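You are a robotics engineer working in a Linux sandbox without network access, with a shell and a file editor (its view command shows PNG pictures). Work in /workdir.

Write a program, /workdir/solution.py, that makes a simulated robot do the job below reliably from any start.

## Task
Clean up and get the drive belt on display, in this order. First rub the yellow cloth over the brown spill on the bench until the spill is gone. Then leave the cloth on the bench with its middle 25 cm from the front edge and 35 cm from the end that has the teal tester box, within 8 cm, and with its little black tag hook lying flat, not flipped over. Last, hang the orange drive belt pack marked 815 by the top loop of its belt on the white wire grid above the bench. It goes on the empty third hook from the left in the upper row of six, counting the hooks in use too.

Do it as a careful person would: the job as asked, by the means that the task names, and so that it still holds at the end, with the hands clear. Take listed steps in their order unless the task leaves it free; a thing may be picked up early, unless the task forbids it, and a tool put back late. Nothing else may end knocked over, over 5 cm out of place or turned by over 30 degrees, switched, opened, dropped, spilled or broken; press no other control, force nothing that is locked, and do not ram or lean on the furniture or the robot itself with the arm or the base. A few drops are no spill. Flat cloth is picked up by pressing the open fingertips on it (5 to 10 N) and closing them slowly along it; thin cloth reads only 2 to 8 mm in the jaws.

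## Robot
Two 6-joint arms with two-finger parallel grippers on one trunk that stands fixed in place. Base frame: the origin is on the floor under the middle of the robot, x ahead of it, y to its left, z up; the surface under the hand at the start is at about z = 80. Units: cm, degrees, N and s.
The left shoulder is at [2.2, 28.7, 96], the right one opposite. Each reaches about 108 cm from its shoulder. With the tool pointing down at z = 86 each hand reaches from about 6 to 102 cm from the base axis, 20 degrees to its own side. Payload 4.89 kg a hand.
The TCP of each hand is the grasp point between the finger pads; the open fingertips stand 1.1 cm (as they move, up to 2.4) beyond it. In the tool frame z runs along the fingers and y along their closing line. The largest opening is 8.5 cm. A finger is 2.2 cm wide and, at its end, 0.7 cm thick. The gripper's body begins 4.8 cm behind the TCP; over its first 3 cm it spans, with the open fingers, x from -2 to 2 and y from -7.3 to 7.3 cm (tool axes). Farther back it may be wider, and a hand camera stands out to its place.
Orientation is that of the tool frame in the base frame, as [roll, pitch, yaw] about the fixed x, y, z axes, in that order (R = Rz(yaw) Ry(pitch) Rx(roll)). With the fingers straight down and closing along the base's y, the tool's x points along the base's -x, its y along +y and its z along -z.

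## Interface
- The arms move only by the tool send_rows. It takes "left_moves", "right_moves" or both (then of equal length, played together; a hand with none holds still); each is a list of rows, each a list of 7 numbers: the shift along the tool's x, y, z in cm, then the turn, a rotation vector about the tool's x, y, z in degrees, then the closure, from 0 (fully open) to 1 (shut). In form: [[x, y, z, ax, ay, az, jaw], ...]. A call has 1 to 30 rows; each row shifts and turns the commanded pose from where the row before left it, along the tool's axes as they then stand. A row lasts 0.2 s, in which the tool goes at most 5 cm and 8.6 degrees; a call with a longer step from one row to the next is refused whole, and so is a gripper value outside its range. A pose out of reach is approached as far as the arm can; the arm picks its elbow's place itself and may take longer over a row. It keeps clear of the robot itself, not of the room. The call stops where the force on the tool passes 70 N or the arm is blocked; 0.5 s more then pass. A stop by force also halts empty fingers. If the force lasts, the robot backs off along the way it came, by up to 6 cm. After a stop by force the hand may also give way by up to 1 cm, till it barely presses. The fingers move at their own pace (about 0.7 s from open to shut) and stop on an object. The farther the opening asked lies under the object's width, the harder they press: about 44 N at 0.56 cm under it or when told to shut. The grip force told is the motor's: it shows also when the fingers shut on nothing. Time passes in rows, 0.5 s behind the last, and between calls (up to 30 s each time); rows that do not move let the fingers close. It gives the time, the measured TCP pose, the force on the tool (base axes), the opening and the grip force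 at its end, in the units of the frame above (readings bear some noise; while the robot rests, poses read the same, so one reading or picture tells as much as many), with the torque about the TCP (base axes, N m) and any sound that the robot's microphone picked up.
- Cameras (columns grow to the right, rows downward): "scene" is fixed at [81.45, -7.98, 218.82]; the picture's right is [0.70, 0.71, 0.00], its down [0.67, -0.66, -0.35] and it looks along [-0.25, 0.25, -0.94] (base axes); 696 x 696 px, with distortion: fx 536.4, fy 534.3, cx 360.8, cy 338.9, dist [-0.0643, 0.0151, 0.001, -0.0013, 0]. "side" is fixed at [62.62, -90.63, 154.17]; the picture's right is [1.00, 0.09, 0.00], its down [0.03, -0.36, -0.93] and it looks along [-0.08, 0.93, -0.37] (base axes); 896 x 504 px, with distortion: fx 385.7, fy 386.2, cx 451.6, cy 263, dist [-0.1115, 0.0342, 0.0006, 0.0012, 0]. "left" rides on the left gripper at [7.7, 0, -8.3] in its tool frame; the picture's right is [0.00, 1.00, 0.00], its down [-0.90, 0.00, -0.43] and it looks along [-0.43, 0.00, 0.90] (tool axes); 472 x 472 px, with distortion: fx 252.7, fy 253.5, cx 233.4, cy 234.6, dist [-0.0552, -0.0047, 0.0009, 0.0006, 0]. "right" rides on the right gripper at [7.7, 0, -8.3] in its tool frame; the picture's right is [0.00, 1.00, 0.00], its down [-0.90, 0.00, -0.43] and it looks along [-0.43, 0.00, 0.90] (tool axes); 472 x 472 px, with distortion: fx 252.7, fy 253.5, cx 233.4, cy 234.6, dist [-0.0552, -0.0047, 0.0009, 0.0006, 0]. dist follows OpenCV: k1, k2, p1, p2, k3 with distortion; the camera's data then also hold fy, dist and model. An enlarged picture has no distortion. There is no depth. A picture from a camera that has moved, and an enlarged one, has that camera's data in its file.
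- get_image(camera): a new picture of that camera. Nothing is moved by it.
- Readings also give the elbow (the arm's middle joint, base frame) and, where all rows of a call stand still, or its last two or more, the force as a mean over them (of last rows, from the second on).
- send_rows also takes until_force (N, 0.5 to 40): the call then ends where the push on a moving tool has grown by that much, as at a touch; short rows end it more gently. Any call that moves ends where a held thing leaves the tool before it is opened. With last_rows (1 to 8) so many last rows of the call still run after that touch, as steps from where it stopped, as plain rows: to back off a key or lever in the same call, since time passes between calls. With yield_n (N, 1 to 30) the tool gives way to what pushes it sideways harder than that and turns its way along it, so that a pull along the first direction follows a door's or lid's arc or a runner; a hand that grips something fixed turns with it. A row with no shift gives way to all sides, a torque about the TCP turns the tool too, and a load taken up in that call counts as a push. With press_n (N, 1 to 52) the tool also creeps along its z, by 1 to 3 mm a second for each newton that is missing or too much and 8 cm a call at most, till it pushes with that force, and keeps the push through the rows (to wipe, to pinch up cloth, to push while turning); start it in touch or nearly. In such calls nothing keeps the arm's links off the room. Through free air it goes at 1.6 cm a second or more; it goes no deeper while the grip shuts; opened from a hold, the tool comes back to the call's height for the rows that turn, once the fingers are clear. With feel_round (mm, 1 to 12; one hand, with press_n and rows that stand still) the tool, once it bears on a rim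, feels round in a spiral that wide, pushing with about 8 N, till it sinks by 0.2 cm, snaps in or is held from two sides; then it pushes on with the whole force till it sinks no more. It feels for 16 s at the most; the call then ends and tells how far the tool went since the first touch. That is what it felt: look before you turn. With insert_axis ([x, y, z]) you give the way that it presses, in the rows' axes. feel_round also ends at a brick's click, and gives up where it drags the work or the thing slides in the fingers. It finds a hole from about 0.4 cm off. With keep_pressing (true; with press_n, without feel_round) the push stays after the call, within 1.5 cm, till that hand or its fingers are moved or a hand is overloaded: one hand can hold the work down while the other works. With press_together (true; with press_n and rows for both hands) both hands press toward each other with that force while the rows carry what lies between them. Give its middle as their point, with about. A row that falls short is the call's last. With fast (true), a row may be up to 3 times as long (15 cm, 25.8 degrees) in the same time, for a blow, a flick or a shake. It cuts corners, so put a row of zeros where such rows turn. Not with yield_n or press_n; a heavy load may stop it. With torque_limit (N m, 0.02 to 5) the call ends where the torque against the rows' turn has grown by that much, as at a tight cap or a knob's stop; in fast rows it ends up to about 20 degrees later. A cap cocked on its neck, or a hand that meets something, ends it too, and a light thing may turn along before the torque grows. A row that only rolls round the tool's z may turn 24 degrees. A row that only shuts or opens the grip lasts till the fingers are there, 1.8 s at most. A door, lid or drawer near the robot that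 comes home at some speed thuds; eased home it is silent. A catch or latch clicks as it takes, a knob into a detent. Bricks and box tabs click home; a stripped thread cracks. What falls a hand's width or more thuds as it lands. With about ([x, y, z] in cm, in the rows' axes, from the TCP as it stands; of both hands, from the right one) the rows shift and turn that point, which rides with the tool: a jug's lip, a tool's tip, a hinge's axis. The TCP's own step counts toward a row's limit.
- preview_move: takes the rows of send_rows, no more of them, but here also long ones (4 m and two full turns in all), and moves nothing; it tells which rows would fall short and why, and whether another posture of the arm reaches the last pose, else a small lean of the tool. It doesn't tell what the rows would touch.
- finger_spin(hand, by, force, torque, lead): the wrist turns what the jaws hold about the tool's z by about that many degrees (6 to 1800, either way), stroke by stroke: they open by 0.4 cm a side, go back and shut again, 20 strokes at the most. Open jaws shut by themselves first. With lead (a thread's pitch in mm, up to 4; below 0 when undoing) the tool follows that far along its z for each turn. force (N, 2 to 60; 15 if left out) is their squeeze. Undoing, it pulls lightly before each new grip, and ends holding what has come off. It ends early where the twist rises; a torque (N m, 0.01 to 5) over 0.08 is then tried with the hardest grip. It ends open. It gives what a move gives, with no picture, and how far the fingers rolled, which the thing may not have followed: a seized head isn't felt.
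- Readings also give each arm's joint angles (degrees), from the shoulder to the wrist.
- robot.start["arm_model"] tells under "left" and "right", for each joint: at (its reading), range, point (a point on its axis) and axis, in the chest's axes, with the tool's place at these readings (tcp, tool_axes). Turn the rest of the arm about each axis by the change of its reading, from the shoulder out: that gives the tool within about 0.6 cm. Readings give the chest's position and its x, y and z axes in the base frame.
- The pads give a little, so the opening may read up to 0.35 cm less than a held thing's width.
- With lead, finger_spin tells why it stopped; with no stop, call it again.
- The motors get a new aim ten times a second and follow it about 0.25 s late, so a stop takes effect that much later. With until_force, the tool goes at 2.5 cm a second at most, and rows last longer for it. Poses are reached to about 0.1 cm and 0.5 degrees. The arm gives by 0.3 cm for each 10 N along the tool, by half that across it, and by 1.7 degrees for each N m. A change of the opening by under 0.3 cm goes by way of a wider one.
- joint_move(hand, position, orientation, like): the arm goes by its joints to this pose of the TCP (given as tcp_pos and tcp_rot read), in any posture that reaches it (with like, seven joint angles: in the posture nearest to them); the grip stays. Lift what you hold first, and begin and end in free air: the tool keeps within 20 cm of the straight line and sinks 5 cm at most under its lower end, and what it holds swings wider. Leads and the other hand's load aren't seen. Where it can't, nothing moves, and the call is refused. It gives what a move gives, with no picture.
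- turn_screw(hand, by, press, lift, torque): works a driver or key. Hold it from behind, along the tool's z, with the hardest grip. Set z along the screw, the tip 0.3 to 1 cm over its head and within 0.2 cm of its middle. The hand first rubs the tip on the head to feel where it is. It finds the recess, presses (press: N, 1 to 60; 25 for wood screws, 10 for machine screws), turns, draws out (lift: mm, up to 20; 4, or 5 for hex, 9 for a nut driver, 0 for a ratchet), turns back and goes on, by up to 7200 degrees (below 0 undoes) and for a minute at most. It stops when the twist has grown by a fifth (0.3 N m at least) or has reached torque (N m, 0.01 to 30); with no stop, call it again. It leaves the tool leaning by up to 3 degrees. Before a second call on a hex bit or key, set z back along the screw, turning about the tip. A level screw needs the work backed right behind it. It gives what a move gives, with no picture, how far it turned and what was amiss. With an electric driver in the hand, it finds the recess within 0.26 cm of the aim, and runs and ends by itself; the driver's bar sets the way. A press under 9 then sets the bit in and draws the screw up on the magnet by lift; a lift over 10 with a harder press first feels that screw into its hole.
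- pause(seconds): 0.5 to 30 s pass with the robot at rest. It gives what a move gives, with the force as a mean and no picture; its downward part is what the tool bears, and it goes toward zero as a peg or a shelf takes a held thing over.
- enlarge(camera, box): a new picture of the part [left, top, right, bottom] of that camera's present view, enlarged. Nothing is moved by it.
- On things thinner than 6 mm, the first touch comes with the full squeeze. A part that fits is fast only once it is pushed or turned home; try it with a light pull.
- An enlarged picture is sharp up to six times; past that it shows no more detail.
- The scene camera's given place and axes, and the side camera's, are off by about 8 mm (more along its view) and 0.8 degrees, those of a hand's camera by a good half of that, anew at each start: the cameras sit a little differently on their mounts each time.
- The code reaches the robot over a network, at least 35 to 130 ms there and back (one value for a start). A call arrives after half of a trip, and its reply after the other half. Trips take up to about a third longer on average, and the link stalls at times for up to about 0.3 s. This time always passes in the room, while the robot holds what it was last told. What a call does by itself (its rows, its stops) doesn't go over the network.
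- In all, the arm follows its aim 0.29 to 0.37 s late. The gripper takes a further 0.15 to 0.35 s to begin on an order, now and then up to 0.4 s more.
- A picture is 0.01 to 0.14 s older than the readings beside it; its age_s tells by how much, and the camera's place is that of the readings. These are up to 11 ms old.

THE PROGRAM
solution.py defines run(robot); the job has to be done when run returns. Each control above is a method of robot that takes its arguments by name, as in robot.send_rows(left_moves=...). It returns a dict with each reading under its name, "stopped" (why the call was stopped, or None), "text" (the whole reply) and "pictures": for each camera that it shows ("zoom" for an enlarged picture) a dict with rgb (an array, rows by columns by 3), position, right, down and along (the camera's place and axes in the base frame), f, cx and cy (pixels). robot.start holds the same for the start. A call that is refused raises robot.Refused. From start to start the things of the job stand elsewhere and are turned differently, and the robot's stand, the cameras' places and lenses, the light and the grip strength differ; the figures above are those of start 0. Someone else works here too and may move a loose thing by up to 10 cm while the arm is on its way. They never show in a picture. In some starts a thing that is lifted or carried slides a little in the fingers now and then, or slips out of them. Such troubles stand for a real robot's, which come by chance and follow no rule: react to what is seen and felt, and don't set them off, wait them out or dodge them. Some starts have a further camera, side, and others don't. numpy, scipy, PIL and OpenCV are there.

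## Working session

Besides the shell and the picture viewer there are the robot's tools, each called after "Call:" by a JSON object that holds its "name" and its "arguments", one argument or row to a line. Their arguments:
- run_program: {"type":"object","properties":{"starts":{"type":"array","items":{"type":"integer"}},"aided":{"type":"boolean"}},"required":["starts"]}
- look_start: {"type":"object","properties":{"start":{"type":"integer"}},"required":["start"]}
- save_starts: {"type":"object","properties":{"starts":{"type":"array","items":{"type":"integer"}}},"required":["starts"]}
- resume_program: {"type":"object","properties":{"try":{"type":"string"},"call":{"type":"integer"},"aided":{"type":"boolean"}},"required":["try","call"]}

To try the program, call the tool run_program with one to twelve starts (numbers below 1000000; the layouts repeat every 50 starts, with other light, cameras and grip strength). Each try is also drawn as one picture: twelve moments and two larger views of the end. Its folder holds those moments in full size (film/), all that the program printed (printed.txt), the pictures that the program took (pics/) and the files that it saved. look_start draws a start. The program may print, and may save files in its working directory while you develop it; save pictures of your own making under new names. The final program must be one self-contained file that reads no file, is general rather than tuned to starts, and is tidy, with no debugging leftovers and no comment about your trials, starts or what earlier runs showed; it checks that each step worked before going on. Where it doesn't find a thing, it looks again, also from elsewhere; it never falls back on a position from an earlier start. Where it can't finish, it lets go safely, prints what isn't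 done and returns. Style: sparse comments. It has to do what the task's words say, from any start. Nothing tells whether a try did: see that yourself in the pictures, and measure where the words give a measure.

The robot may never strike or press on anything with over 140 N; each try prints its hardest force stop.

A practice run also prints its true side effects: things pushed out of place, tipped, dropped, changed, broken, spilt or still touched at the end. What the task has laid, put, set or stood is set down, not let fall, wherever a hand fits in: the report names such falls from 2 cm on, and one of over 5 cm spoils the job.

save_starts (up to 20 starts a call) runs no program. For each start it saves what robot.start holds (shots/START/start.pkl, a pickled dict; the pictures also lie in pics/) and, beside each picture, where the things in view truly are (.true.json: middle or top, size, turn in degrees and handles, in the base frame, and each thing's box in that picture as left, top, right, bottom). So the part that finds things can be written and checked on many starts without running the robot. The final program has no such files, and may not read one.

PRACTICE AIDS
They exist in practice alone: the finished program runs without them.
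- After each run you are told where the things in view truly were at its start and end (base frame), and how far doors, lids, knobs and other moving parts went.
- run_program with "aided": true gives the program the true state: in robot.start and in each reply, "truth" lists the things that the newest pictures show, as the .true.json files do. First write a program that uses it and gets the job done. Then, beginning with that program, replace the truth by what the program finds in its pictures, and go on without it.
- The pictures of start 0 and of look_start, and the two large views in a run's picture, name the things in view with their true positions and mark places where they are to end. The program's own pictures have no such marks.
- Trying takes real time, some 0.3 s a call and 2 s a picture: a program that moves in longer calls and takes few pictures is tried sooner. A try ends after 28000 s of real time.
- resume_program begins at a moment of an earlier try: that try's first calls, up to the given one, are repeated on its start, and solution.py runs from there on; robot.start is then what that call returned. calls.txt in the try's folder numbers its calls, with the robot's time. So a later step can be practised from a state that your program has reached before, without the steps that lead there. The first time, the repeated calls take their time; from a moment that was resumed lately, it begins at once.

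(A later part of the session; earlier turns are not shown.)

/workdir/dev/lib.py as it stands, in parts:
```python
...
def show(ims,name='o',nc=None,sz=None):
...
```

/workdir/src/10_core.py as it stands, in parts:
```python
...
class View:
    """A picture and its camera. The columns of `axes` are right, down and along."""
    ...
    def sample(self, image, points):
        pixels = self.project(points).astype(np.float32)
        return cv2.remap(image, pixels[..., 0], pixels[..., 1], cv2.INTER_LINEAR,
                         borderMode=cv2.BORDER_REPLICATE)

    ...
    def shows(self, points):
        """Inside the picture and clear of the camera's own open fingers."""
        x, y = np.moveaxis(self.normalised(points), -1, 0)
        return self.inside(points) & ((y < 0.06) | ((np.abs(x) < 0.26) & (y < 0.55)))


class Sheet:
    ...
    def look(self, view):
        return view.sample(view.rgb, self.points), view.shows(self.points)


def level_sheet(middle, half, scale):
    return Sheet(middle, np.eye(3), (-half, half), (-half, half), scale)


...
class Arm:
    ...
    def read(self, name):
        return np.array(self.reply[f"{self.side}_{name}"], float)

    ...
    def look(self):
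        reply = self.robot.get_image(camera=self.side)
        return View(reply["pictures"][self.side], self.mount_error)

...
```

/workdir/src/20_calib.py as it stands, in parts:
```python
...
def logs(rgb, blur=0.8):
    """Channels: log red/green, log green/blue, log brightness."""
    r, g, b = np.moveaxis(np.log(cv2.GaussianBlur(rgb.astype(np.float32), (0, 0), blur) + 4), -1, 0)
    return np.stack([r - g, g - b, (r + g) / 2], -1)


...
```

```bash
cd /workdir; ls; cat src/10_core.py; cat src/20_calib.py
```

```text
dev
out
pics
runs
shots
solution.py
src
start0
"""Wipe the spill with the cloth, leave the cloth at its place, hang the drive belt pack.

Lengths are in cm, angles in degrees, positions in the base frame.
"""
import cv2
import numpy as np
from scipy import ndimage
from scipy.optimize import least_squares
from scipy.spatial.transform import Rotation

X, Y, Z = np.eye(3)


class Unfinished(Exception):
    """A step could not be done."""


# ---------------------------------------------------------------- geometry

def unit(v):
    v = np.asarray(v, float)
    return v / np.linalg.norm(v, axis=-1, keepdims=True)


def turn(vector):
    return Rotation.from_rotvec(np.asarray(vector, float), degrees=True).as_matrix()


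def turn_vector(matrix):
    return Rotation.from_matrix(matrix).as_rotvec(degrees=True)


def wrap(angle):
    return (angle + 180) % 360 - 180


def at_height(xy, z):
    return np.array([xy[0], xy[1], z], float)


DOWN = turn(180 * Y)


class View:
    """A picture and its camera. The columns of `axes` are right, down and along."""

    def __init__(self, picture, mount_error=np.zeros(6)):
        self.picture = picture
        self.rgb = picture["rgb"]
        told = np.column_stack([picture["right"], picture["down"], picture["along"]])
        self.axes = told @ turn(mount_error[3:])
        self.position = picture["position"] + told @ mount_error[:3]
        self.focal = np.array([picture["f"], picture.get("fy", picture["f"])], float)
        self.centre = np.array([picture["cx"], picture["cy"]], float)
        self.dist = np.array(picture.get("dist", np.zeros(5)), float)

    def normalised(self, points):
        local = (np.asarray(points) - self.position) @ self.axes
        return local[..., :2] / np.maximum(local[..., 2:], 1e-3)

    def project(self, points):
        x, y = np.moveaxis(np.clip(self.normalised(points), -1.3, 1.3), -1, 0)
        k1, k2, p1, p2, k3 = self.dist
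        r2 = x * x + y * y
        gain = 1 + r2 * (k1 + r2 * (k2 + r2 * k3))
        bent = np.stack([x * gain + 2 * p1 * x * y + p2 * (r2 + 2 * x * x),
                         y * gain + p1 * (r2 + 2 * y * y) + 2 * p2 * x * y], -1)
        return bent * self.focal + self.centre

    def sample(self, image, points):
        pixels = self.project(points).astype(np.float32)
        return cv2.remap(image, pixels[..., 0], pixels[..., 1], cv2.INTER_LINEAR,
                         borderMode=cv2.BORDER_REPLICATE)

    def inside(self, points):
        pixels = self.project(points)
        return ((pixels > 1) & (pixels < np.array(self.rgb.shape[1::-1]) - 2)).all(-1)

    def shows(self, points):
        """Inside the picture and clear of the camera's own open fingers."""
        x, y = np.moveaxis(self.normalised(points), -1, 0)
        return self.inside(points) & ((y < 0.06) | ((np.abs(x) < 0.26) & (y < 0.55)))


class Sheet:
    """A pixel raster on a plane: the first two columns of `axes` give its columns and rows."""

    def __init__(self, origin, axes, span_u, span_v, scale):
        self.origin, self.axes, self.scale = np.asarray(origin, float), axes, scale
        self.corner = np.array([span_u[0], span_v[0]], float)
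        self.uv = np.stack(np.meshgrid(np.arange(*span_u, 1 / scale),
                                       np.arange(*span_v, 1 / scale)), -1)
        self.points = self.origin + self.uv @ axes[:, :2].T

    def local(self, pixels):
        return self.corner + np.asarray(pixels, float) / self.scale

    def place(self, pixels):
        return self.origin + self.local(pixels) @ self.axes[:, :2].T

    def look(self, view):
        return view.sample(view.rgb, self.points), view.shows(self.points)


def level_sheet(middle, half, scale):
    return Sheet(middle, np.eye(3), (-half, half), (-half, half), scale)


# ---------------------------------------------------------------- arms

class Arm:
    def __init__(self, robot, side):
        self.robot, self.side = robot, side
        self.sign = 1 if side == "left" else -1
        self.reply = robot.start
        self.jaw = 0.0
        self.mount_error = np.zeros(6)
        camera = View(robot.start["pictures"][side])
        position, axes = self.pose()
        self.camera_position = axes.T @ (camera.position - position)
        self.camera_axes = turn(turn_vector(axes.T @ camera.axes))

    def read(self, name):
        return np.array(self.reply[f"{self.side}_{name}"], float)

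    def pose(self):
        angles = self.read("tcp_rot")
        return self.read("tcp_pos"), Rotation.from_euler("xyz", angles, degrees=True).as_matrix()

    def send(self, rows, **options):
        """Play rows; True if they ran to their end."""
        for first in range(0, len(rows), 30):
            moves = {f"{self.side}_moves": rows[first:first + 30]}
            self.reply = self.robot.send_rows(**moves, **options)
            if self.reply["stopped"]:
                return False
        return True

    def rows(self, poses, step=4.5, swing=8.0):
        """Rows that lead from the present pose through the given ones."""
        position, axes = self.pose()
        rows = []
        for goal, goal_axes in poses:
            shift, rotation = goal - position, turn_vector(axes.T @ goal_axes)
            count = int(np.ceil(max(np.linalg.norm(shift) / step,
                                    np.linalg.norm(rotation) / swing, 1)))
            for _ in range(count):
                rows.append([*(axes.T @ shift / count).tolist(), *(rotation / count).tolist(),
                             self.jaw])
                axes = axes @ turn(rotation / count)
            position = goal
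        return rows

    def still(self, count):
        return [[0, 0, 0, 0, 0, 0, self.jaw]] * count

    def move(self, position, axes=None, step=4.5, swing=8.0, settle=0, **options):
        axes = self.pose()[1] if axes is None else axes
        rows = self.rows([(np.asarray(position, float), axes)], step, swing)
        return self.send(rows + self.still(settle), **options)

    def camera_pose(self, eye, target, picture_down):
        """The tool pose that puts the camera at `eye`, looking at `target`."""
        along = unit(np.asarray(target, float) - eye)
        right = unit(np.cross(picture_down, along))
        axes = np.column_stack([right, np.cross(along, right), along]) @ self.camera_axes.T
        return eye - axes @ self.camera_position, axes

    def look(self):
        reply = self.robot.get_image(camera=self.side)
        return View(reply["pictures"][self.side], self.mount_error)

    def look_from(self, eye, target, picture_down=X):
        self.move(*self.camera_pose(eye, target, picture_down), settle=2)
        return self.look()

    def zoom(self, target, radius):
        """An enlarged picture of the ball round `target`."""
        told = self.robot.start["pictures"][self.side]
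        position, axes = self.pose()
        right, down, along = (axes @ self.camera_axes).T
        view = View(dict(told, position=position + axes @ self.camera_position,
                         right=right, down=down, along=along), self.mount_error)
        size = np.array(view.rgb.shape[1::-1])
        half = np.clip(view.focal[0] * radius / np.linalg.norm(target - view.position), 40, 200)
        middle = np.clip(view.project(target), half, size - half)
        box = [int(v) for v in (*(middle - half), *(middle + half))]
        reply = self.robot.enlarge(camera=self.side, box=box)
        return View(reply["pictures"]["zoom"], self.mount_error)


# ---------------------------------------------------------------- colours and calibration

def logs(rgb, blur=0.8):
    """Channels: log red/green, log green/blue, log brightness."""
    r, g, b = np.moveaxis(np.log(cv2.GaussianBlur(rgb.astype(np.float32), (0, 0), blur) + 4), -1, 0)
    return np.stack([r - g, g - b, (r + g) / 2], -1)


def wood_colour(views, middle):
    """The commonest colour of the bench, as this camera renders it."""
    sheet = level_sheet(middle, 25, 2)
    found = np.concatenate([logs(rgb)[shown] for rgb, shown in map(sheet.look, views)])
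    colour = np.median(found, 0)
    for _ in range(4):
        colour = np.median(found[np.linalg.norm((found - colour)[:, :2], axis=1) < 0.12], 0)
    return colour


def is_wood(tone):
    """`tone` is `logs` less the wood's colour."""
    return (np.abs(tone[..., 0]) < 0.09) & (np.abs(tone[..., 1]) < 0.16) & (tone[..., 2] > -0.9)


def disc(radius):
    return cv2.getStructuringElement(cv2.MORPH_ELLIPSE, (2 * int(radius) + 1,) * 2)


def grow(mask, radius):
    return cv2.dilate(mask.astype(np.uint8), disc(radius)).astype(bool)


def shrink(mask, radius):
    return cv2.erode(mask.astype(np.uint8), disc(radius), borderValue=0).astype(bool)


def peak(score):
    """Column and row of the highest score, to a fraction of a pixel."""
    row, column = np.unravel_index(np.argmax(score), score.shape)
    place = np.array([column, row], float)
    for k, (line, i) in enumerate(((score[row], column), (score[:, column], row))):
        if 0 < i < len(line) - 1:
            place[k] += (line[i + 1] - line[i - 1]) / (2 * (2 * line[i] - line[i - 1] - line[i + 1]) + 1e-9)
    return place


def match_grain(views, sheet, wood, reach):
    """Marks in the wood seen in two views: (view, view, points in the first, in the second)."""
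    half, reach = 11, int(reach * sheet.scale)
    grains, areas = [], []
    for view in views:
        rgb, shown = sheet.look(view)
        tone = logs(rgb, 1.0) - wood
        grains.append(tone[..., 2] - cv2.GaussianBlur(tone[..., 2], (0, 0), 3.5))
        area = shrink(grow(is_wood(tone), 2) & shown, half + 4)
        areas.append(area & shrink(np.ones_like(area), half + reach + 1))
    matches = []
    for i in range(len(views)):
        for j in range(i):
            both = (areas[i] & areas[j]).astype(np.uint8)
            corners = cv2.goodFeaturesToTrack(grains[i], 120, 0.004, 10, mask=both, blockSize=9)
            pairs = []
            for c, r in [] if corners is None else corners[:, 0].astype(int):
                wide = half + reach
                score = cv2.matchTemplate(grains[j][r - wide:r + wide + 1, c - wide:c + wide + 1],
                                          grains[i][r - half:r + half + 1, c - half:c + half + 1],
                                          cv2.TM_CCOEFF_NORMED)
                if score.max() > 0.72:
                    pairs.append([(c, r), np.add((c, r), peak(score) - reach)])
            if pairs:
                matches.append((i, j, *sheet.place(np.swapaxes(pairs, 0, 1))))
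    return matches


def calibrate(pictures, middle):
    """The camera's error on its mount and the bench's height, from views of the wood grain.

    Also returns how many marks agree with them, and the wood's colour.
    """
    guess = np.append(np.zeros(6), middle[2])
    wood = wood_colour([View(p) for p in pictures], middle)
    for reach, tolerance in ((3.0, 0.15), (0.6, 0.05), (0.4, 0.03)):
        views = [View(p, guess[:6]) for p in pictures]
        matches = match_grain(views, level_sheet(at_height(middle, guess[6]), 38, 8), wood, reach)
        if not matches:
            return guess[:6], guess[6], 0, wood
        rays = [[(k, (points - views[k].position) @ views[k].axes)
                 for k, points in ((i, a), (j, b))] for i, j, a, b in matches]

        def misses(x):
            moved = [View(p, x[:6]) for p in pictures]

            def on_bench(k, local):
                origin, ray = moved[k].position, local @ moved[k].axes.T
                return origin[:2] + ray[:, :2] * (x[6] - origin[2]) / ray[:, 2:]

            return np.concatenate([on_bench(*a) - on_bench(*b) for a, b in rays])

        guess = least_squares(lambda x: np.append(misses(x), 0.02 * x[:6]), guess,
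                              loss="cauchy", f_scale=tolerance).x
    return guess[:6], guess[6], int((np.linalg.norm(misses(guess), axis=1) < 0.08).sum()), wood
```

```bash
cd /workdir; cat dev/lib.py; cat dev/tail_hang.py; cat dev/tail_collect.py; cat dev/cat.py; ls runs; ls runs/012_start1 runs/012_start1/pics | head -100
```

```text
import glob,pickle,time,sys,json
for f in sorted(glob.glob('/workdir/src/*.py')): exec(compile(open(f).read(),f,'exec'))
np.set_printoptions(precision=2,suppress=True,linewidth=160)
def show(ims,name='o',nc=None,sz=None):
    out=[]
    for im in ims:
        im=np.asarray(im)
        if im.dtype==bool: im=im.astype(np.uint8)*255
        if im.dtype!=np.uint8: im=(255*(im-im.min())/(np.ptp(im)+1e-9)).astype(np.uint8)
        if im.ndim==2: im=np.dstack([im]*3)
        if sz: im=cv2.resize(im,(sz,int(sz*im.shape[0]/im.shape[1])),interpolation=cv2.INTER_AREA if sz<im.shape[1] else cv2.INTER_CUBIC)
        out.append(im)
    H=max(a.shape[0] for a in out);W=max(a.shape[1] for a in out); nc=nc or len(out)
    out=[np.pad(a,((0,H-a.shape[0]+2),(0,W-a.shape[1]+2),(0,0))) for a in out]
    while len(out)%nc: out.append(out[0]*0)
    cv2.imwrite(f'/workdir/out/{name}.png',np.vstack([np.hstack(out[k:k+nc]) for k in range(0,len(out),nc)])[:,:,::-1])

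import pickle, time
def brief(a,t=''):
    r=a.reply;h=a.side
    print(t,r['time'],'F',r[h+'_ft_force'],'M',r[h+'_moment'],'gap',r[h+'_finger_gap'],r[h+'_finger_force'],(r['stopped'] or '')[:90],[l[:200] for l in r['text'].split('\n') if not l.startswith(('left_','right_','chest','time','stopped')) and 'allow a turn' not in l] or '')
def run(robot):
    T={t['name']:t for t in robot.start['truth']}
    L,R=Arm(robot,'left'),Arm(robot,'right')
    def tr(cam='left'):
        t=[t for t in robot.get_image(camera=cam)['truth'] if '815' in t['name']]
        p,A=L.pose()
        print('   in hand',t and (np.round(A.T@(t[0]['centre']-p),2),t[0]['centre'],t[0]['yaw'],t[0].get('tilt')))
        return t[0]
    P=T['815 drive belt pack']
    L.move(at_height(P['centre'],95),DOWN); P=tr()
    c=np.array(P['centre']); yaw=wrap(P['yaw']+90); up=turn(yaw*Z)@X
    g=c-8.35*up
    L.jaw=0.58
    L.move(g+[0,0,15],turn(yaw/2*Z)@DOWN)
    j=L.read('joint angles')[0]; yaw=np.clip(yaw,-173-j,173-j); A=turn(yaw*Z)@DOWN
    L.move(at_height(g,86),A,settle=2); L.move(at_height(g,86),A,settle=2); print(tr()['centre']-c)
    L.move(at_height(g,82.6),A,step=0.5,until_force=5,settle=1); brief(L,'down')
    g=g+0.6*up
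    L.move(at_height(g,82.6),A,step=0.3,until_force=5,settle=1); brief(L,'seat')
    L.jaw=1; L.send(L.still(3)); brief(L,'shut'); 
    L.move(at_height(g,97),A,step=2.5); brief(L,'lift'); tr()
    L.move([48,22,100],turn(yaw/2*Z)@DOWN);L.move([48,22,100],DOWN); brief(L,'round')
    L.move([52,22,120],turn(-90*Y)@DOWN); brief(L,'up'); tr()
    bend=np.array(T['third upper bench hook']['top'])+[-4.95,0,-0.18]
    if abs(c[0]-63.7)<0.05 and abs(c[1]-24.3)<0.05:
        L.move([50,5,120],turn(-30*Z)@turn(-90*Y)@DOWN); brief(L,'up'); 
        R.look_from(np.array([72,-20,128.]),[51,5,128],Z); R.zoom(np.array([51,5,128.]),13)
        R.move([50,-30,125],turn(-60*Y)@DOWN)
    hole=np.array([-(7.85+7.83),0,1.5])
    def pose(x,z,th):
        A=turn((th-90)*Y)@DOWN
        return bend+[x,0,z]-A@hole,A
    for k in range(2): L.move(*pose(-4.5,2.3,25),settle=2)
    brief(L,'before'); tr()
    for w in [(-2,1.4,25),(0,0.24,25),(0.5,0.08,15),(1.3,0,0),(4.5,0,0)]:
        L.move(*pose(*w),step=0.4,swing=2,until_force=5); brief(L,str(w))
    tr()
    L.move(*pose(4.5,-1.2,0),step=0.15,until_force=3); brief(L,'lower')
    L.jaw=0.58; L.send(L.still(4))
    p,A=L.pose(); L.move(p-12*X,A,step=1); brief(L,'back'); tr()

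import pickle, time
def run(robot):
    T={t['name']:t for t in robot.start['truth']}
    L,R=Arm(robot,'left'),Arm(robot,'right')
    D={'truth':T}
    def keep(name,v,arm):
        D.setdefault(name,[]).append(v.picture)
        t=[l[:150] for l in arm.reply['text'].split('\n') if 'reach' in l]
        print(name,arm.read('tcp_pos'),arm.read('joint angles'),t or '')
    for arm in (R,L):
        arm.move([45,42*arm.sign,118],DOWN)
    for arm in (R,L):
        s=arm.sign
        keep('over'+arm.side,arm.look_from(np.array([52,28*s,142.]),[62,28*s,80]),arm)
        spot=np.array([60,28*s,80.])
        for off,yaw in (([-22,0,28],0),([-6,-16,30],65),([4,0,30],0),([-6,16,30],-65)):
            keep('cal'+arm.side,arm.look_from(spot+off,spot,turn(yaw*Z)@X),arm)
        arm.move([45,42*s,118],DOWN)
    c=np.array(T['815 drive belt pack']['centre']); yaw=wrap(T['815 drive belt pack']['yaw']+90); yaw=np.clip(yaw,-150,150); up=turn(yaw*Z)@X
    L.move(c+[0,0,25],turn(yaw/2*Z)@DOWN)
    keep('pack',L.look_from(c+[0,0,28],c+2*up,up),L)
    keep('pack',L.zoom(c,13),L)
    L.move(c-8.3*up+[0,0,7],turn(yaw*Z)@DOWN,settle=2)
    L.jaw=0.6; L.send(L.still(3)); print(L.read('finger_gap'))
    keep('pack',L.look(),L)
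    L.jaw=0
    L.move([50,25,110],turn(yaw/2*Z)@DOWN)
    L.move([50,25,115],DOWN)
    hook=np.array(T['third upper bench hook']['top']); wall=hook[0]+7; 
    for eye,at in (([wall-52,38,122],[wall,28,150]),([wall-50,18,116],[wall,15,150]),([wall-52,0,124],[wall,5,150]),([wall-52,15,134],[wall,15,150])):
        keep('grid',L.look_from(np.array(eye,float),at,Z),L)
    tip=hook-[6,0,0]
    for off in ([-20,0,-14],[-20,12,-6]):
        L.move(*L.camera_pose(tip+off,tip+[0,0,2],Z),settle=2); keep('hookL',L.zoom(tip+[3,0,0],7),L)
    L.move([50,40,120],DOWN)
    for off in ([-24,-18,-12],[-18,-24,-3]):
        R.move(*R.camera_pose(tip+off,tip+[0,0,2],Z),settle=2); keep('hookR',R.zoom(tip+[3,0,0],7),R)
    R.move([45,-42,118],DOWN)
    pickle.dump(D,open('data.pkl','wb'))
import sys,cv2,numpy as np
nc=int(sys.argv[1]); sz=int(sys.argv[2]); ims=[]
for f in sys.argv[3:]:
    im=cv2.imread(f); 
    im=cv2.resize(im,(sz,int(sz*im.shape[0]/im.shape[1])),interpolation=cv2.INTER_AREA if sz<im.shape[1] else cv2.INTER_CUBIC)
    cv2.putText(im,'/'.join(f.split('/')[-3:])[-40:] if sz>=400 else f.split('/')[-1],(5,14),0,0.45,(0,0,255),1); ims.append(im)
H=max(a.shape[0] for a in ims)
ims=[np.pad(a,((0,H-a.shape[0]),(0,0),(0,0))) for a in ims]
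while len(ims)%nc: ims.append(ims[0]*0)
cv2.imwrite('out/cat.png',np.vstack([np.hstack(ims[k:k+nc]) for k in range(0,len(ims),nc)]))
002_start1
005_start0
006_start0
007_start0
008_start0
009_start0
009_start27
009_start8
010_start0
010_start27
010_start8
011_start27
012_start1
012_start2
012_start3
012_start4
012_start5
012_start6
012_start7
012_start9
runs/012_start1:
calls.txt
film
film.png
pics
printed.txt
solution.py

runs/012_start1/pics:
000_left.json
000_left.png
000_right.json
000_right.png
000_scene.json
000_scene.png
000_side.json
000_side.png
002_left.json
002_left.png
007_left.json
007_left.png
014_left.json
014_left.png
019_left.json
019_left.png
023_right.json
023_right.png
024_zoom.json
024_zoom.png
029_left.json
029_left.png
037_left.json
037_left.png
042_left.json
042_left.png
```

View /workdir/start0/pics/000_scene.png

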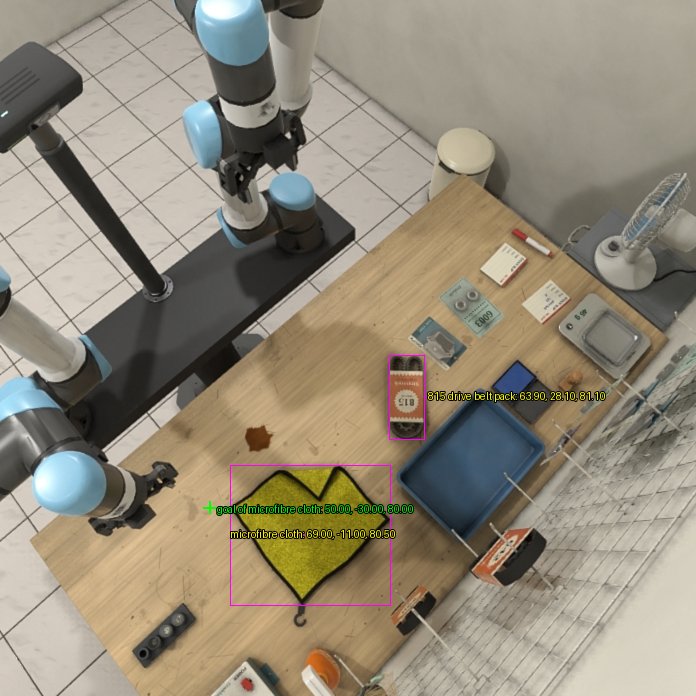

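```bash
cd /workdir; python dev/cat.py 2 600 runs/012_start1/pics/023_right.png runs/012_start1/pics/024_zoom.png start0/pics/000_side.png runs/012_start1/pics/042_left.png
```

```text
(no output)
```

View /workdir/out/cat.png

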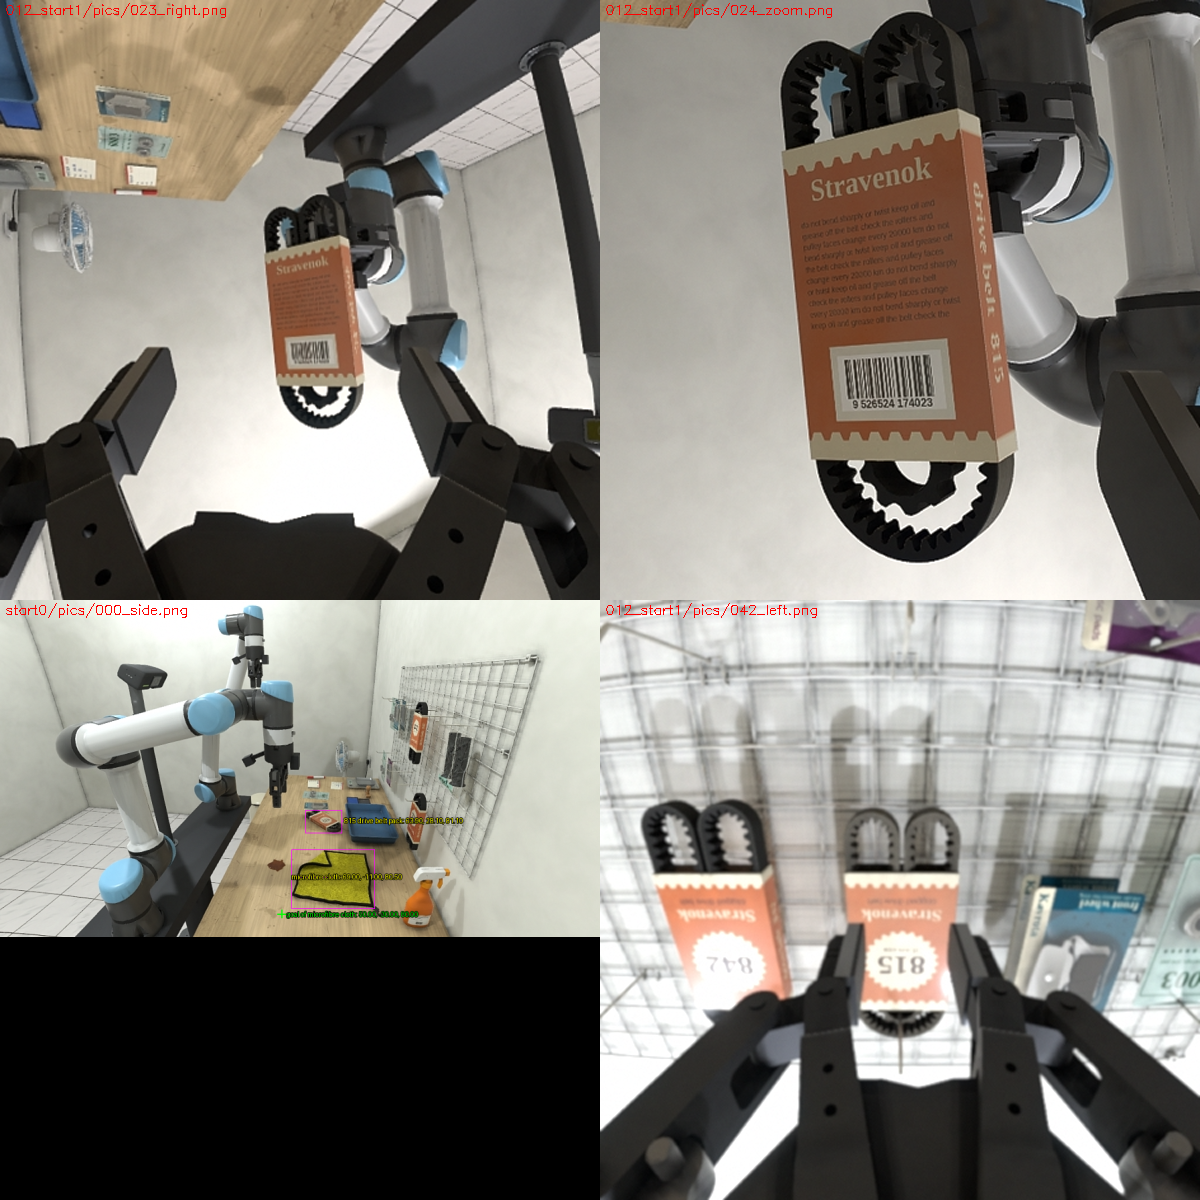

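```bash
cd /workdir; cat > dev/t_over.py <<'E'
exec(open('/workdir/dev/lib.py').read())
ims=[]
for s in (0,8,27):
    D=pickle.load(open(f'runs/010_start{s}/data.pkl','rb'))
    print(s,D.keys(), D['woodright'],D['woodleft'])
    ims+= [D['overright'][0]['rgb'],D['overleft'][0]['rgb'],D['calright'][0]['rgb'],D['calright'][2]['rgb']]
    for k,t in D['truth'].items(): print('  ',k,{a:b for a,b in t.items() if a not in('name','box')})
show(ims,'o',4,400)
E
python dev/t_over.py
```

```text
0 dict_keys(['truth', 'overright', 'calright', 'overleft', 'calleft', 'pack', 'grid', 'hookL', 'hookR', 'eleft', 'zleft', 'woodleft', 'eright', 'zright', 'woodright']) [0.16 0.31 5.05] [0.15 0.29 5.03]
   microfibre cloth {'centre': [69.0, -11.0, 80.5], 'corners': [[82.2, -25.6, 80.4], [83.0, 3.1, 80.4], [65.2, 2.9, 81.4], [53.5, -23.4, 81.1]], 'top_z': 82.2}
   bench top {'top': [65.0, 15.0, 80.0], 'size': [76.0, 156.0], 'yaw': -180.0}
   815 drive belt pack {'centre': [63.9, 28.1, 81.1], 'size': [8.7, 22.5, 2.2], 'yaw': -136.0, 'tilt': 0, 'foot_top_z': [80.0, 82.2]}
   third upper bench hook {'top': [98.0, 22.5, 143.0], 'size': [0.6, 10.0], 'yaw': -90.0}
8 dict_keys(['truth', 'overright', 'calright', 'overleft', 'calleft', 'pack', 'grid', 'hookL', 'hookR', 'eleft', 'zleft', 'woodleft', 'eright', 'zright', 'woodright']) [0.24 0.29 5.37] [0.11 0.22 5.13]
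   microfibre cloth {'centre': [74.0, -6.0, 80.5], 'corners': [[87.2, -20.6, 80.4], [88.0, 8.1, 80.4], [70.2, 7.9, 81.4], [58.5, -18.4, 81.1]], 'top_z': 82.2}
   bench top {'top': [70.0, 20.0, 80.0], 'size': [76.0, 156.0], 'yaw': -180.0}
   815 drive belt pack {'centre': [66.1, 25.5, 81.1], 'size': [8.7, 22.5, 2.2], 'yaw': -172.0, 'tilt': 0, 'foot_top_z': [80.0, 82.2]}
   third upper bench hook {'top': [103.0, 27.5, 143.0], 'size': [0.6, 10.0], 'yaw': -90.0}
27 dict_keys(['truth', 'overright', 'calright', 'overleft', 'calleft', 'pack', 'grid', 'hookL', 'hookR', 'eleft', 'zleft', 'woodleft', 'eright', 'zright', 'woodright']) [0.1  0.19 5.09] [0.09 0.18 5.15]
   microfibre cloth {'centre': [79.0, -11.0, 80.5], 'corners': [[92.2, -25.6, 80.4], [93.0, 3.1, 80.4], [75.2, 2.9, 81.4], [63.5, -23.4, 81.1]], 'top_z': 82.2}
   bench top {'top': [75.0, 15.0, 80.0], 'size': [76.0, 156.0], 'yaw': -180.0}
   815 drive belt pack {'centre': [65.2, 31.0, 81.1], 'size': [8.7, 22.5, 2.2], 'yaw': -94.0, 'tilt': 0, 'foot_top_z': [80.0, 82.2]}
   third upper bench hook {'top': [108.0, 22.5, 143.0], 'size': [0.6, 10.0], 'yaw': -90.0}
```

View /workdir/out/o.png

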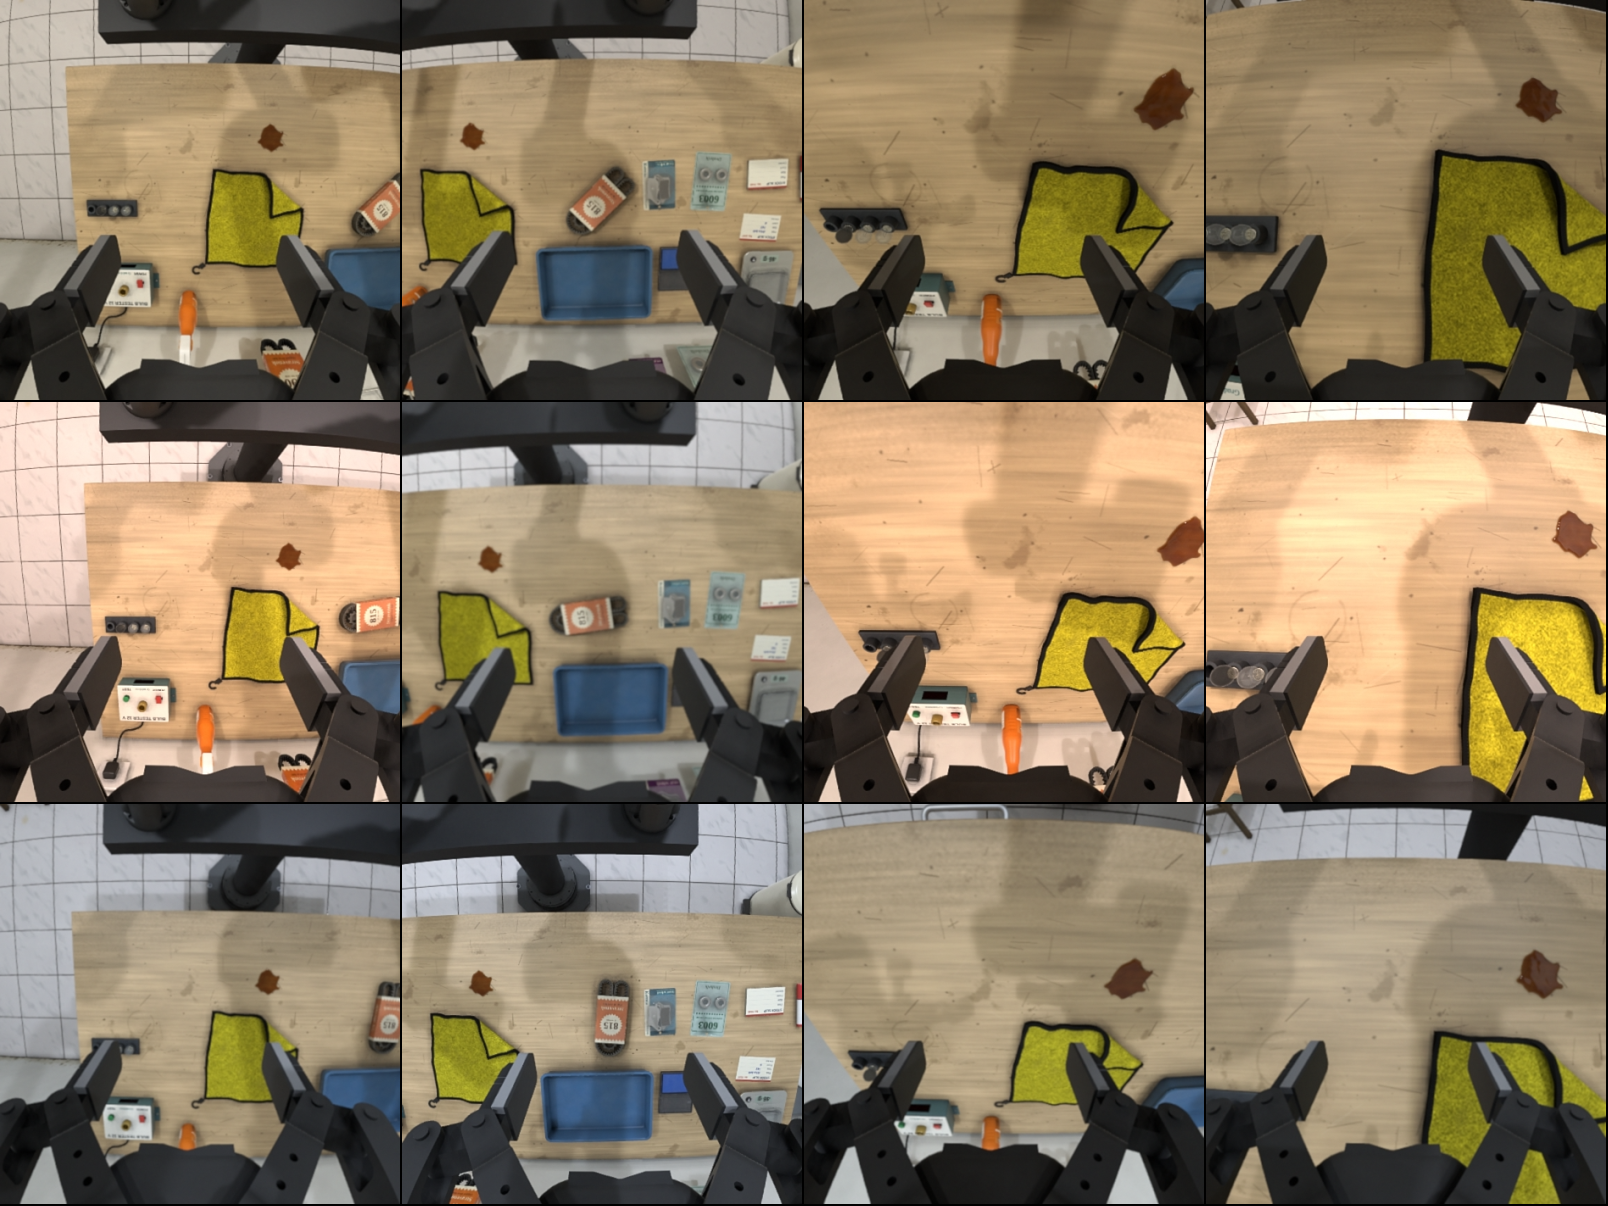

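```bash
cd /workdir; cat > dev/t_col.py <<'E'
exec(open('/workdir/dev/lib.py').read())
ims=[]
for s in (0,8,27):
    D=pickle.load(open(f'runs/010_start{s}/data.pkl','rb'))
    off=np.array(D['truth']['bench top']['top'])-[65,15,80]
    for side in ('right','left'):
      for key,i in (('over',0),('cal',0),('cal',2)):
        v=View(D[key+side][i],D['e'+side]); t=logs(v.rgb)-D['wood'+side]
        out=[]
        for name,p,r in (('wood',[40,-25 if side=='right' else 20,80],3),('spill',[44.3,-7,80],1.5),('cloth',[66,-18,80.5],3),('orange',None,0),('tray',[88,25,80.5],3),('card',[62,57,80],1),('floor',[10,-50,0],8)):
            if p is None: continue
            sh=level_sheet(np.array(p)+off,r,4)
            if v.shows(sh.points).all(): out.append(f'{name}{np.median(v.sample(t,sh.points).reshape(-1,3),0)}')
        print(s,side,key,i,*out)
    v=View(D['overright'][0],D['eright'])
    ims.append(level_sheet(np.array([86,-46,83.])+off,16,12).look(v)[0])
    v=View(D['calright'][0],D['eright'])
    ims.append(level_sheet(np.array([86,-46,83.])+off,16,12).look(v)[0])
show(ims,'o',2)
E
python dev/t_col.py; cat shots/3/pics/000_scene.true.json | head -c 1500; echo; tail -30 runs/008_start0/printed.txt; ls runs/008_start0
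```

```text
0 right over 0 wood[-0.01 -0.03  0.16] spill[ 0.41  0.56 -0.84] cloth[-0.07  1.16 -0.04] floor[-0.01 -0.03  0.03]
0 right cal 0 wood[ 0.01  0.02 -0.18] spill[ 0.43  0.47 -0.99]
0 right cal 2 wood[-0.01 -0.03 -0.03] spill[ 0.4   0.36 -1.05] floor[-0.01 -0.05  0.01]
0 left over 0 wood[ 0.   -0.   -0.04] spill[ 0.43  0.63 -0.73] tray[-0.5  -0.52 -0.71] card[-0.24 -0.2   0.02] floor[-0.02 -0.05  0.13]
0 left cal 0 wood[-0.   -0.02  0.03] tray[-0.48 -0.52 -0.73] card[-0.23 -0.19 -0.13]
0 left cal 2 wood[ 0.    0.   -0.04] floor[-0.02 -0.06  0.19]
8 right over 0 wood[ 0.    0.01 -0.09] spill[ 0.41  0.53 -0.89] floor[-0.01 -0.03 -0.06]
8 right cal 0 wood[ 0.01  0.03 -0.11] spill[ 0.41  0.3  -0.8 ]
8 right cal 2 wood[-0.11 -0.04  0.12] spill[ 0.25  0.03 -0.67] floor[-0.14 -0.04  0.13]
8 left over 0 wood[-0.    0.   -0.06] spill[ 0.42  0.6  -0.73] tray[-0.49 -0.5  -0.99] floor[-0.01 -0.05  0.13]
8 left cal 0 wood[ 0.   -0.01  0.18] tray[-0.48 -0.51 -0.68]
8 left cal 2 wood[-0.01 -0.04  0.18] floor[-0.02 -0.05  0.21]
27 right over 0 wood[-0.   -0.01  0.1 ] spill[ 0.41  0.59 -0.84] cloth[-0.08  1.1  -0.03] floor[-0.01 -0.04  0.04]
27 right cal 0 wood[ 0.01  0.04 -0.09] spill[ 0.34  0.15 -0.88]
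27 right cal 2 wood[-0.01 -0.03  0.02] spill[ 0.23  0.03 -0.77] floor[-0.01 -0.03  0.12]
27 left over 0 wood[ 0.    0.01 -0.08] spill[ 0.43  0.56 -0.8 ] floor[-0.01 -0.04  0.07]
27 left cal 0 wood[ 0.01  0.03 -0.09]
27 left cal 2 wood[-0.   -0.01  0.01] floor[-0.02 -0.04  0.21]
{"time_s": 0.0, "things": [{"name": "microfibre cloth", "centre": [64.0, -16.0, 80.5], "corners": [[77.2, -30.6, 80.4], [78.0, -1.9, 80.4], [60.2, -2.1, 81.4], [48.5, -28.4, 81.1]], "top_z": 82.2, "box": [383, 349, 494, 480]}, {"name": "bench top", "top": [60.0, 10.0, 80.0], "size": [76.0, 156.0], "yaw": -180.0}, {"name": "815 drive belt pack", "centre": [59.3, 21.1, 81.1], "size": [8.7, 22.5, 2.2], "yaw": -176.0, "tilt": 0, "foot_top_z": [80.0, 82.2], "box": [285, 327, 354, 379]}, {"name": "third upper bench hook", "top": [93.0, 17.5, 143.0], "size": [0.6, 10.0], "yaw": -90.0}, {"name": "front brake pad pack", "centre": [91.9, 32.7, 136.3], "size": [9.4, 14.1, 1.0], "yaw": -88.0, "tilt": 93, "foot_top_z": [129.1, 143.5], "box": [331, 98, 368, 161]}, {"name": "rear brake pad pack", "centre": [91.9, 32.7, 106.3], "size": [9.4, 14.1, 1.0], "yaw": -87.0, "tilt": 93, "foot_top_z": [99.1, 113.5], "box": [336, 192, 365, 235]}, {"name": "hand grip pack", "centre": [94.0, -27.5, 133.7], "size": [12.4, 20.0, 4.0], "yaw": -90.0, "tilt": 90, "foot_top_z": [123.7, 143.7], "box": [544, 216, 645, 299]}, {"name": "front brake pad pack", "centre": [48.8, 40.7, 80.5], "size": [9.4, 14.1, 1.0], "yaw": -87.0, "tilt": 0, "foot_top_z": [80.0, 81.0], "box": [225, 323, 275, 372]}]}
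STOPPED stopped in row 8 (right hand): the force on the tool changed by as much as was asked; the commanded pose now lies on the row's line, as far along as the tool got
touch 4.9 [58.97, -15.97, 81.45] [180.0, 0.0, -180.0] F [-0.4, 0.1, 3.2] M [0.01, -0.01, 0.02] gap 8.54 0.3 stopped in row 8 (right hand): the force on the tool changed by as much as was asked; the  
press 6.5 [58.98, -15.94, 81.4] [180.0, 0.1, -180.0] F [-2.5, -0.3, 7.4] M [0.0, 0.03, -0.02] gap 8.56 1.5  
drag 9.6 [44.49, -7.07, 81.35] [-179.7, 0.3, 180.0] F [2.6, -2.0, 8.2] M [-0.17, 0.02, -0.01] gap 8.61 3.0  
[([54.9, -4.2, 80.5], None, None), ([68.0, -21.1, 80.2], -108.0, 0)] 25.64613103866577
rub 13.9 [44.48, -6.96, 80.71] [179.8, 0.3, 179.9] F [3.6, 0.6, 9.7] M [0.0, -0.03, 0.0] gap 8.81 0.2  
[([52.6, -3.5, 80.7], None, None), ([65.7, -20.0, 80.2], -113.0, 0)] 42.89057397842407
drag 18.6 [39.95, -33.03, 81.29] [179.3, -0.2, -180.0] F [1.3, 4.0, 9.6] M [0.32, -0.03, 0.0] gap 8.68 4.5  
[([47.5, -24.9, 80.5], None, None), ([64.3, -32.3, 80.2], -15.0, 0)] 60.17654037475586
STOPPED stopped in row 2 (right hand): the held thing left the tool; the commanded pose is now the measured one
[([47.5, -24.8, 80.5], None, None), ([64.3, -32.3, 80.2], -15.0, 0)] 67.70358633995056
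calls.txt
film
film.png
pics
printed.txt
r00.pkl
r00_right.png
r01.pkl
r01_right.png
r02.pkl
r02_right.png
r03.pkl
r03_right.png
s00.pkl
s00_scene.png
s01.pkl
s01_scene.png
s02.pkl
s02_scene.png
s03.pkl
s03_scene.png
solution.py
```

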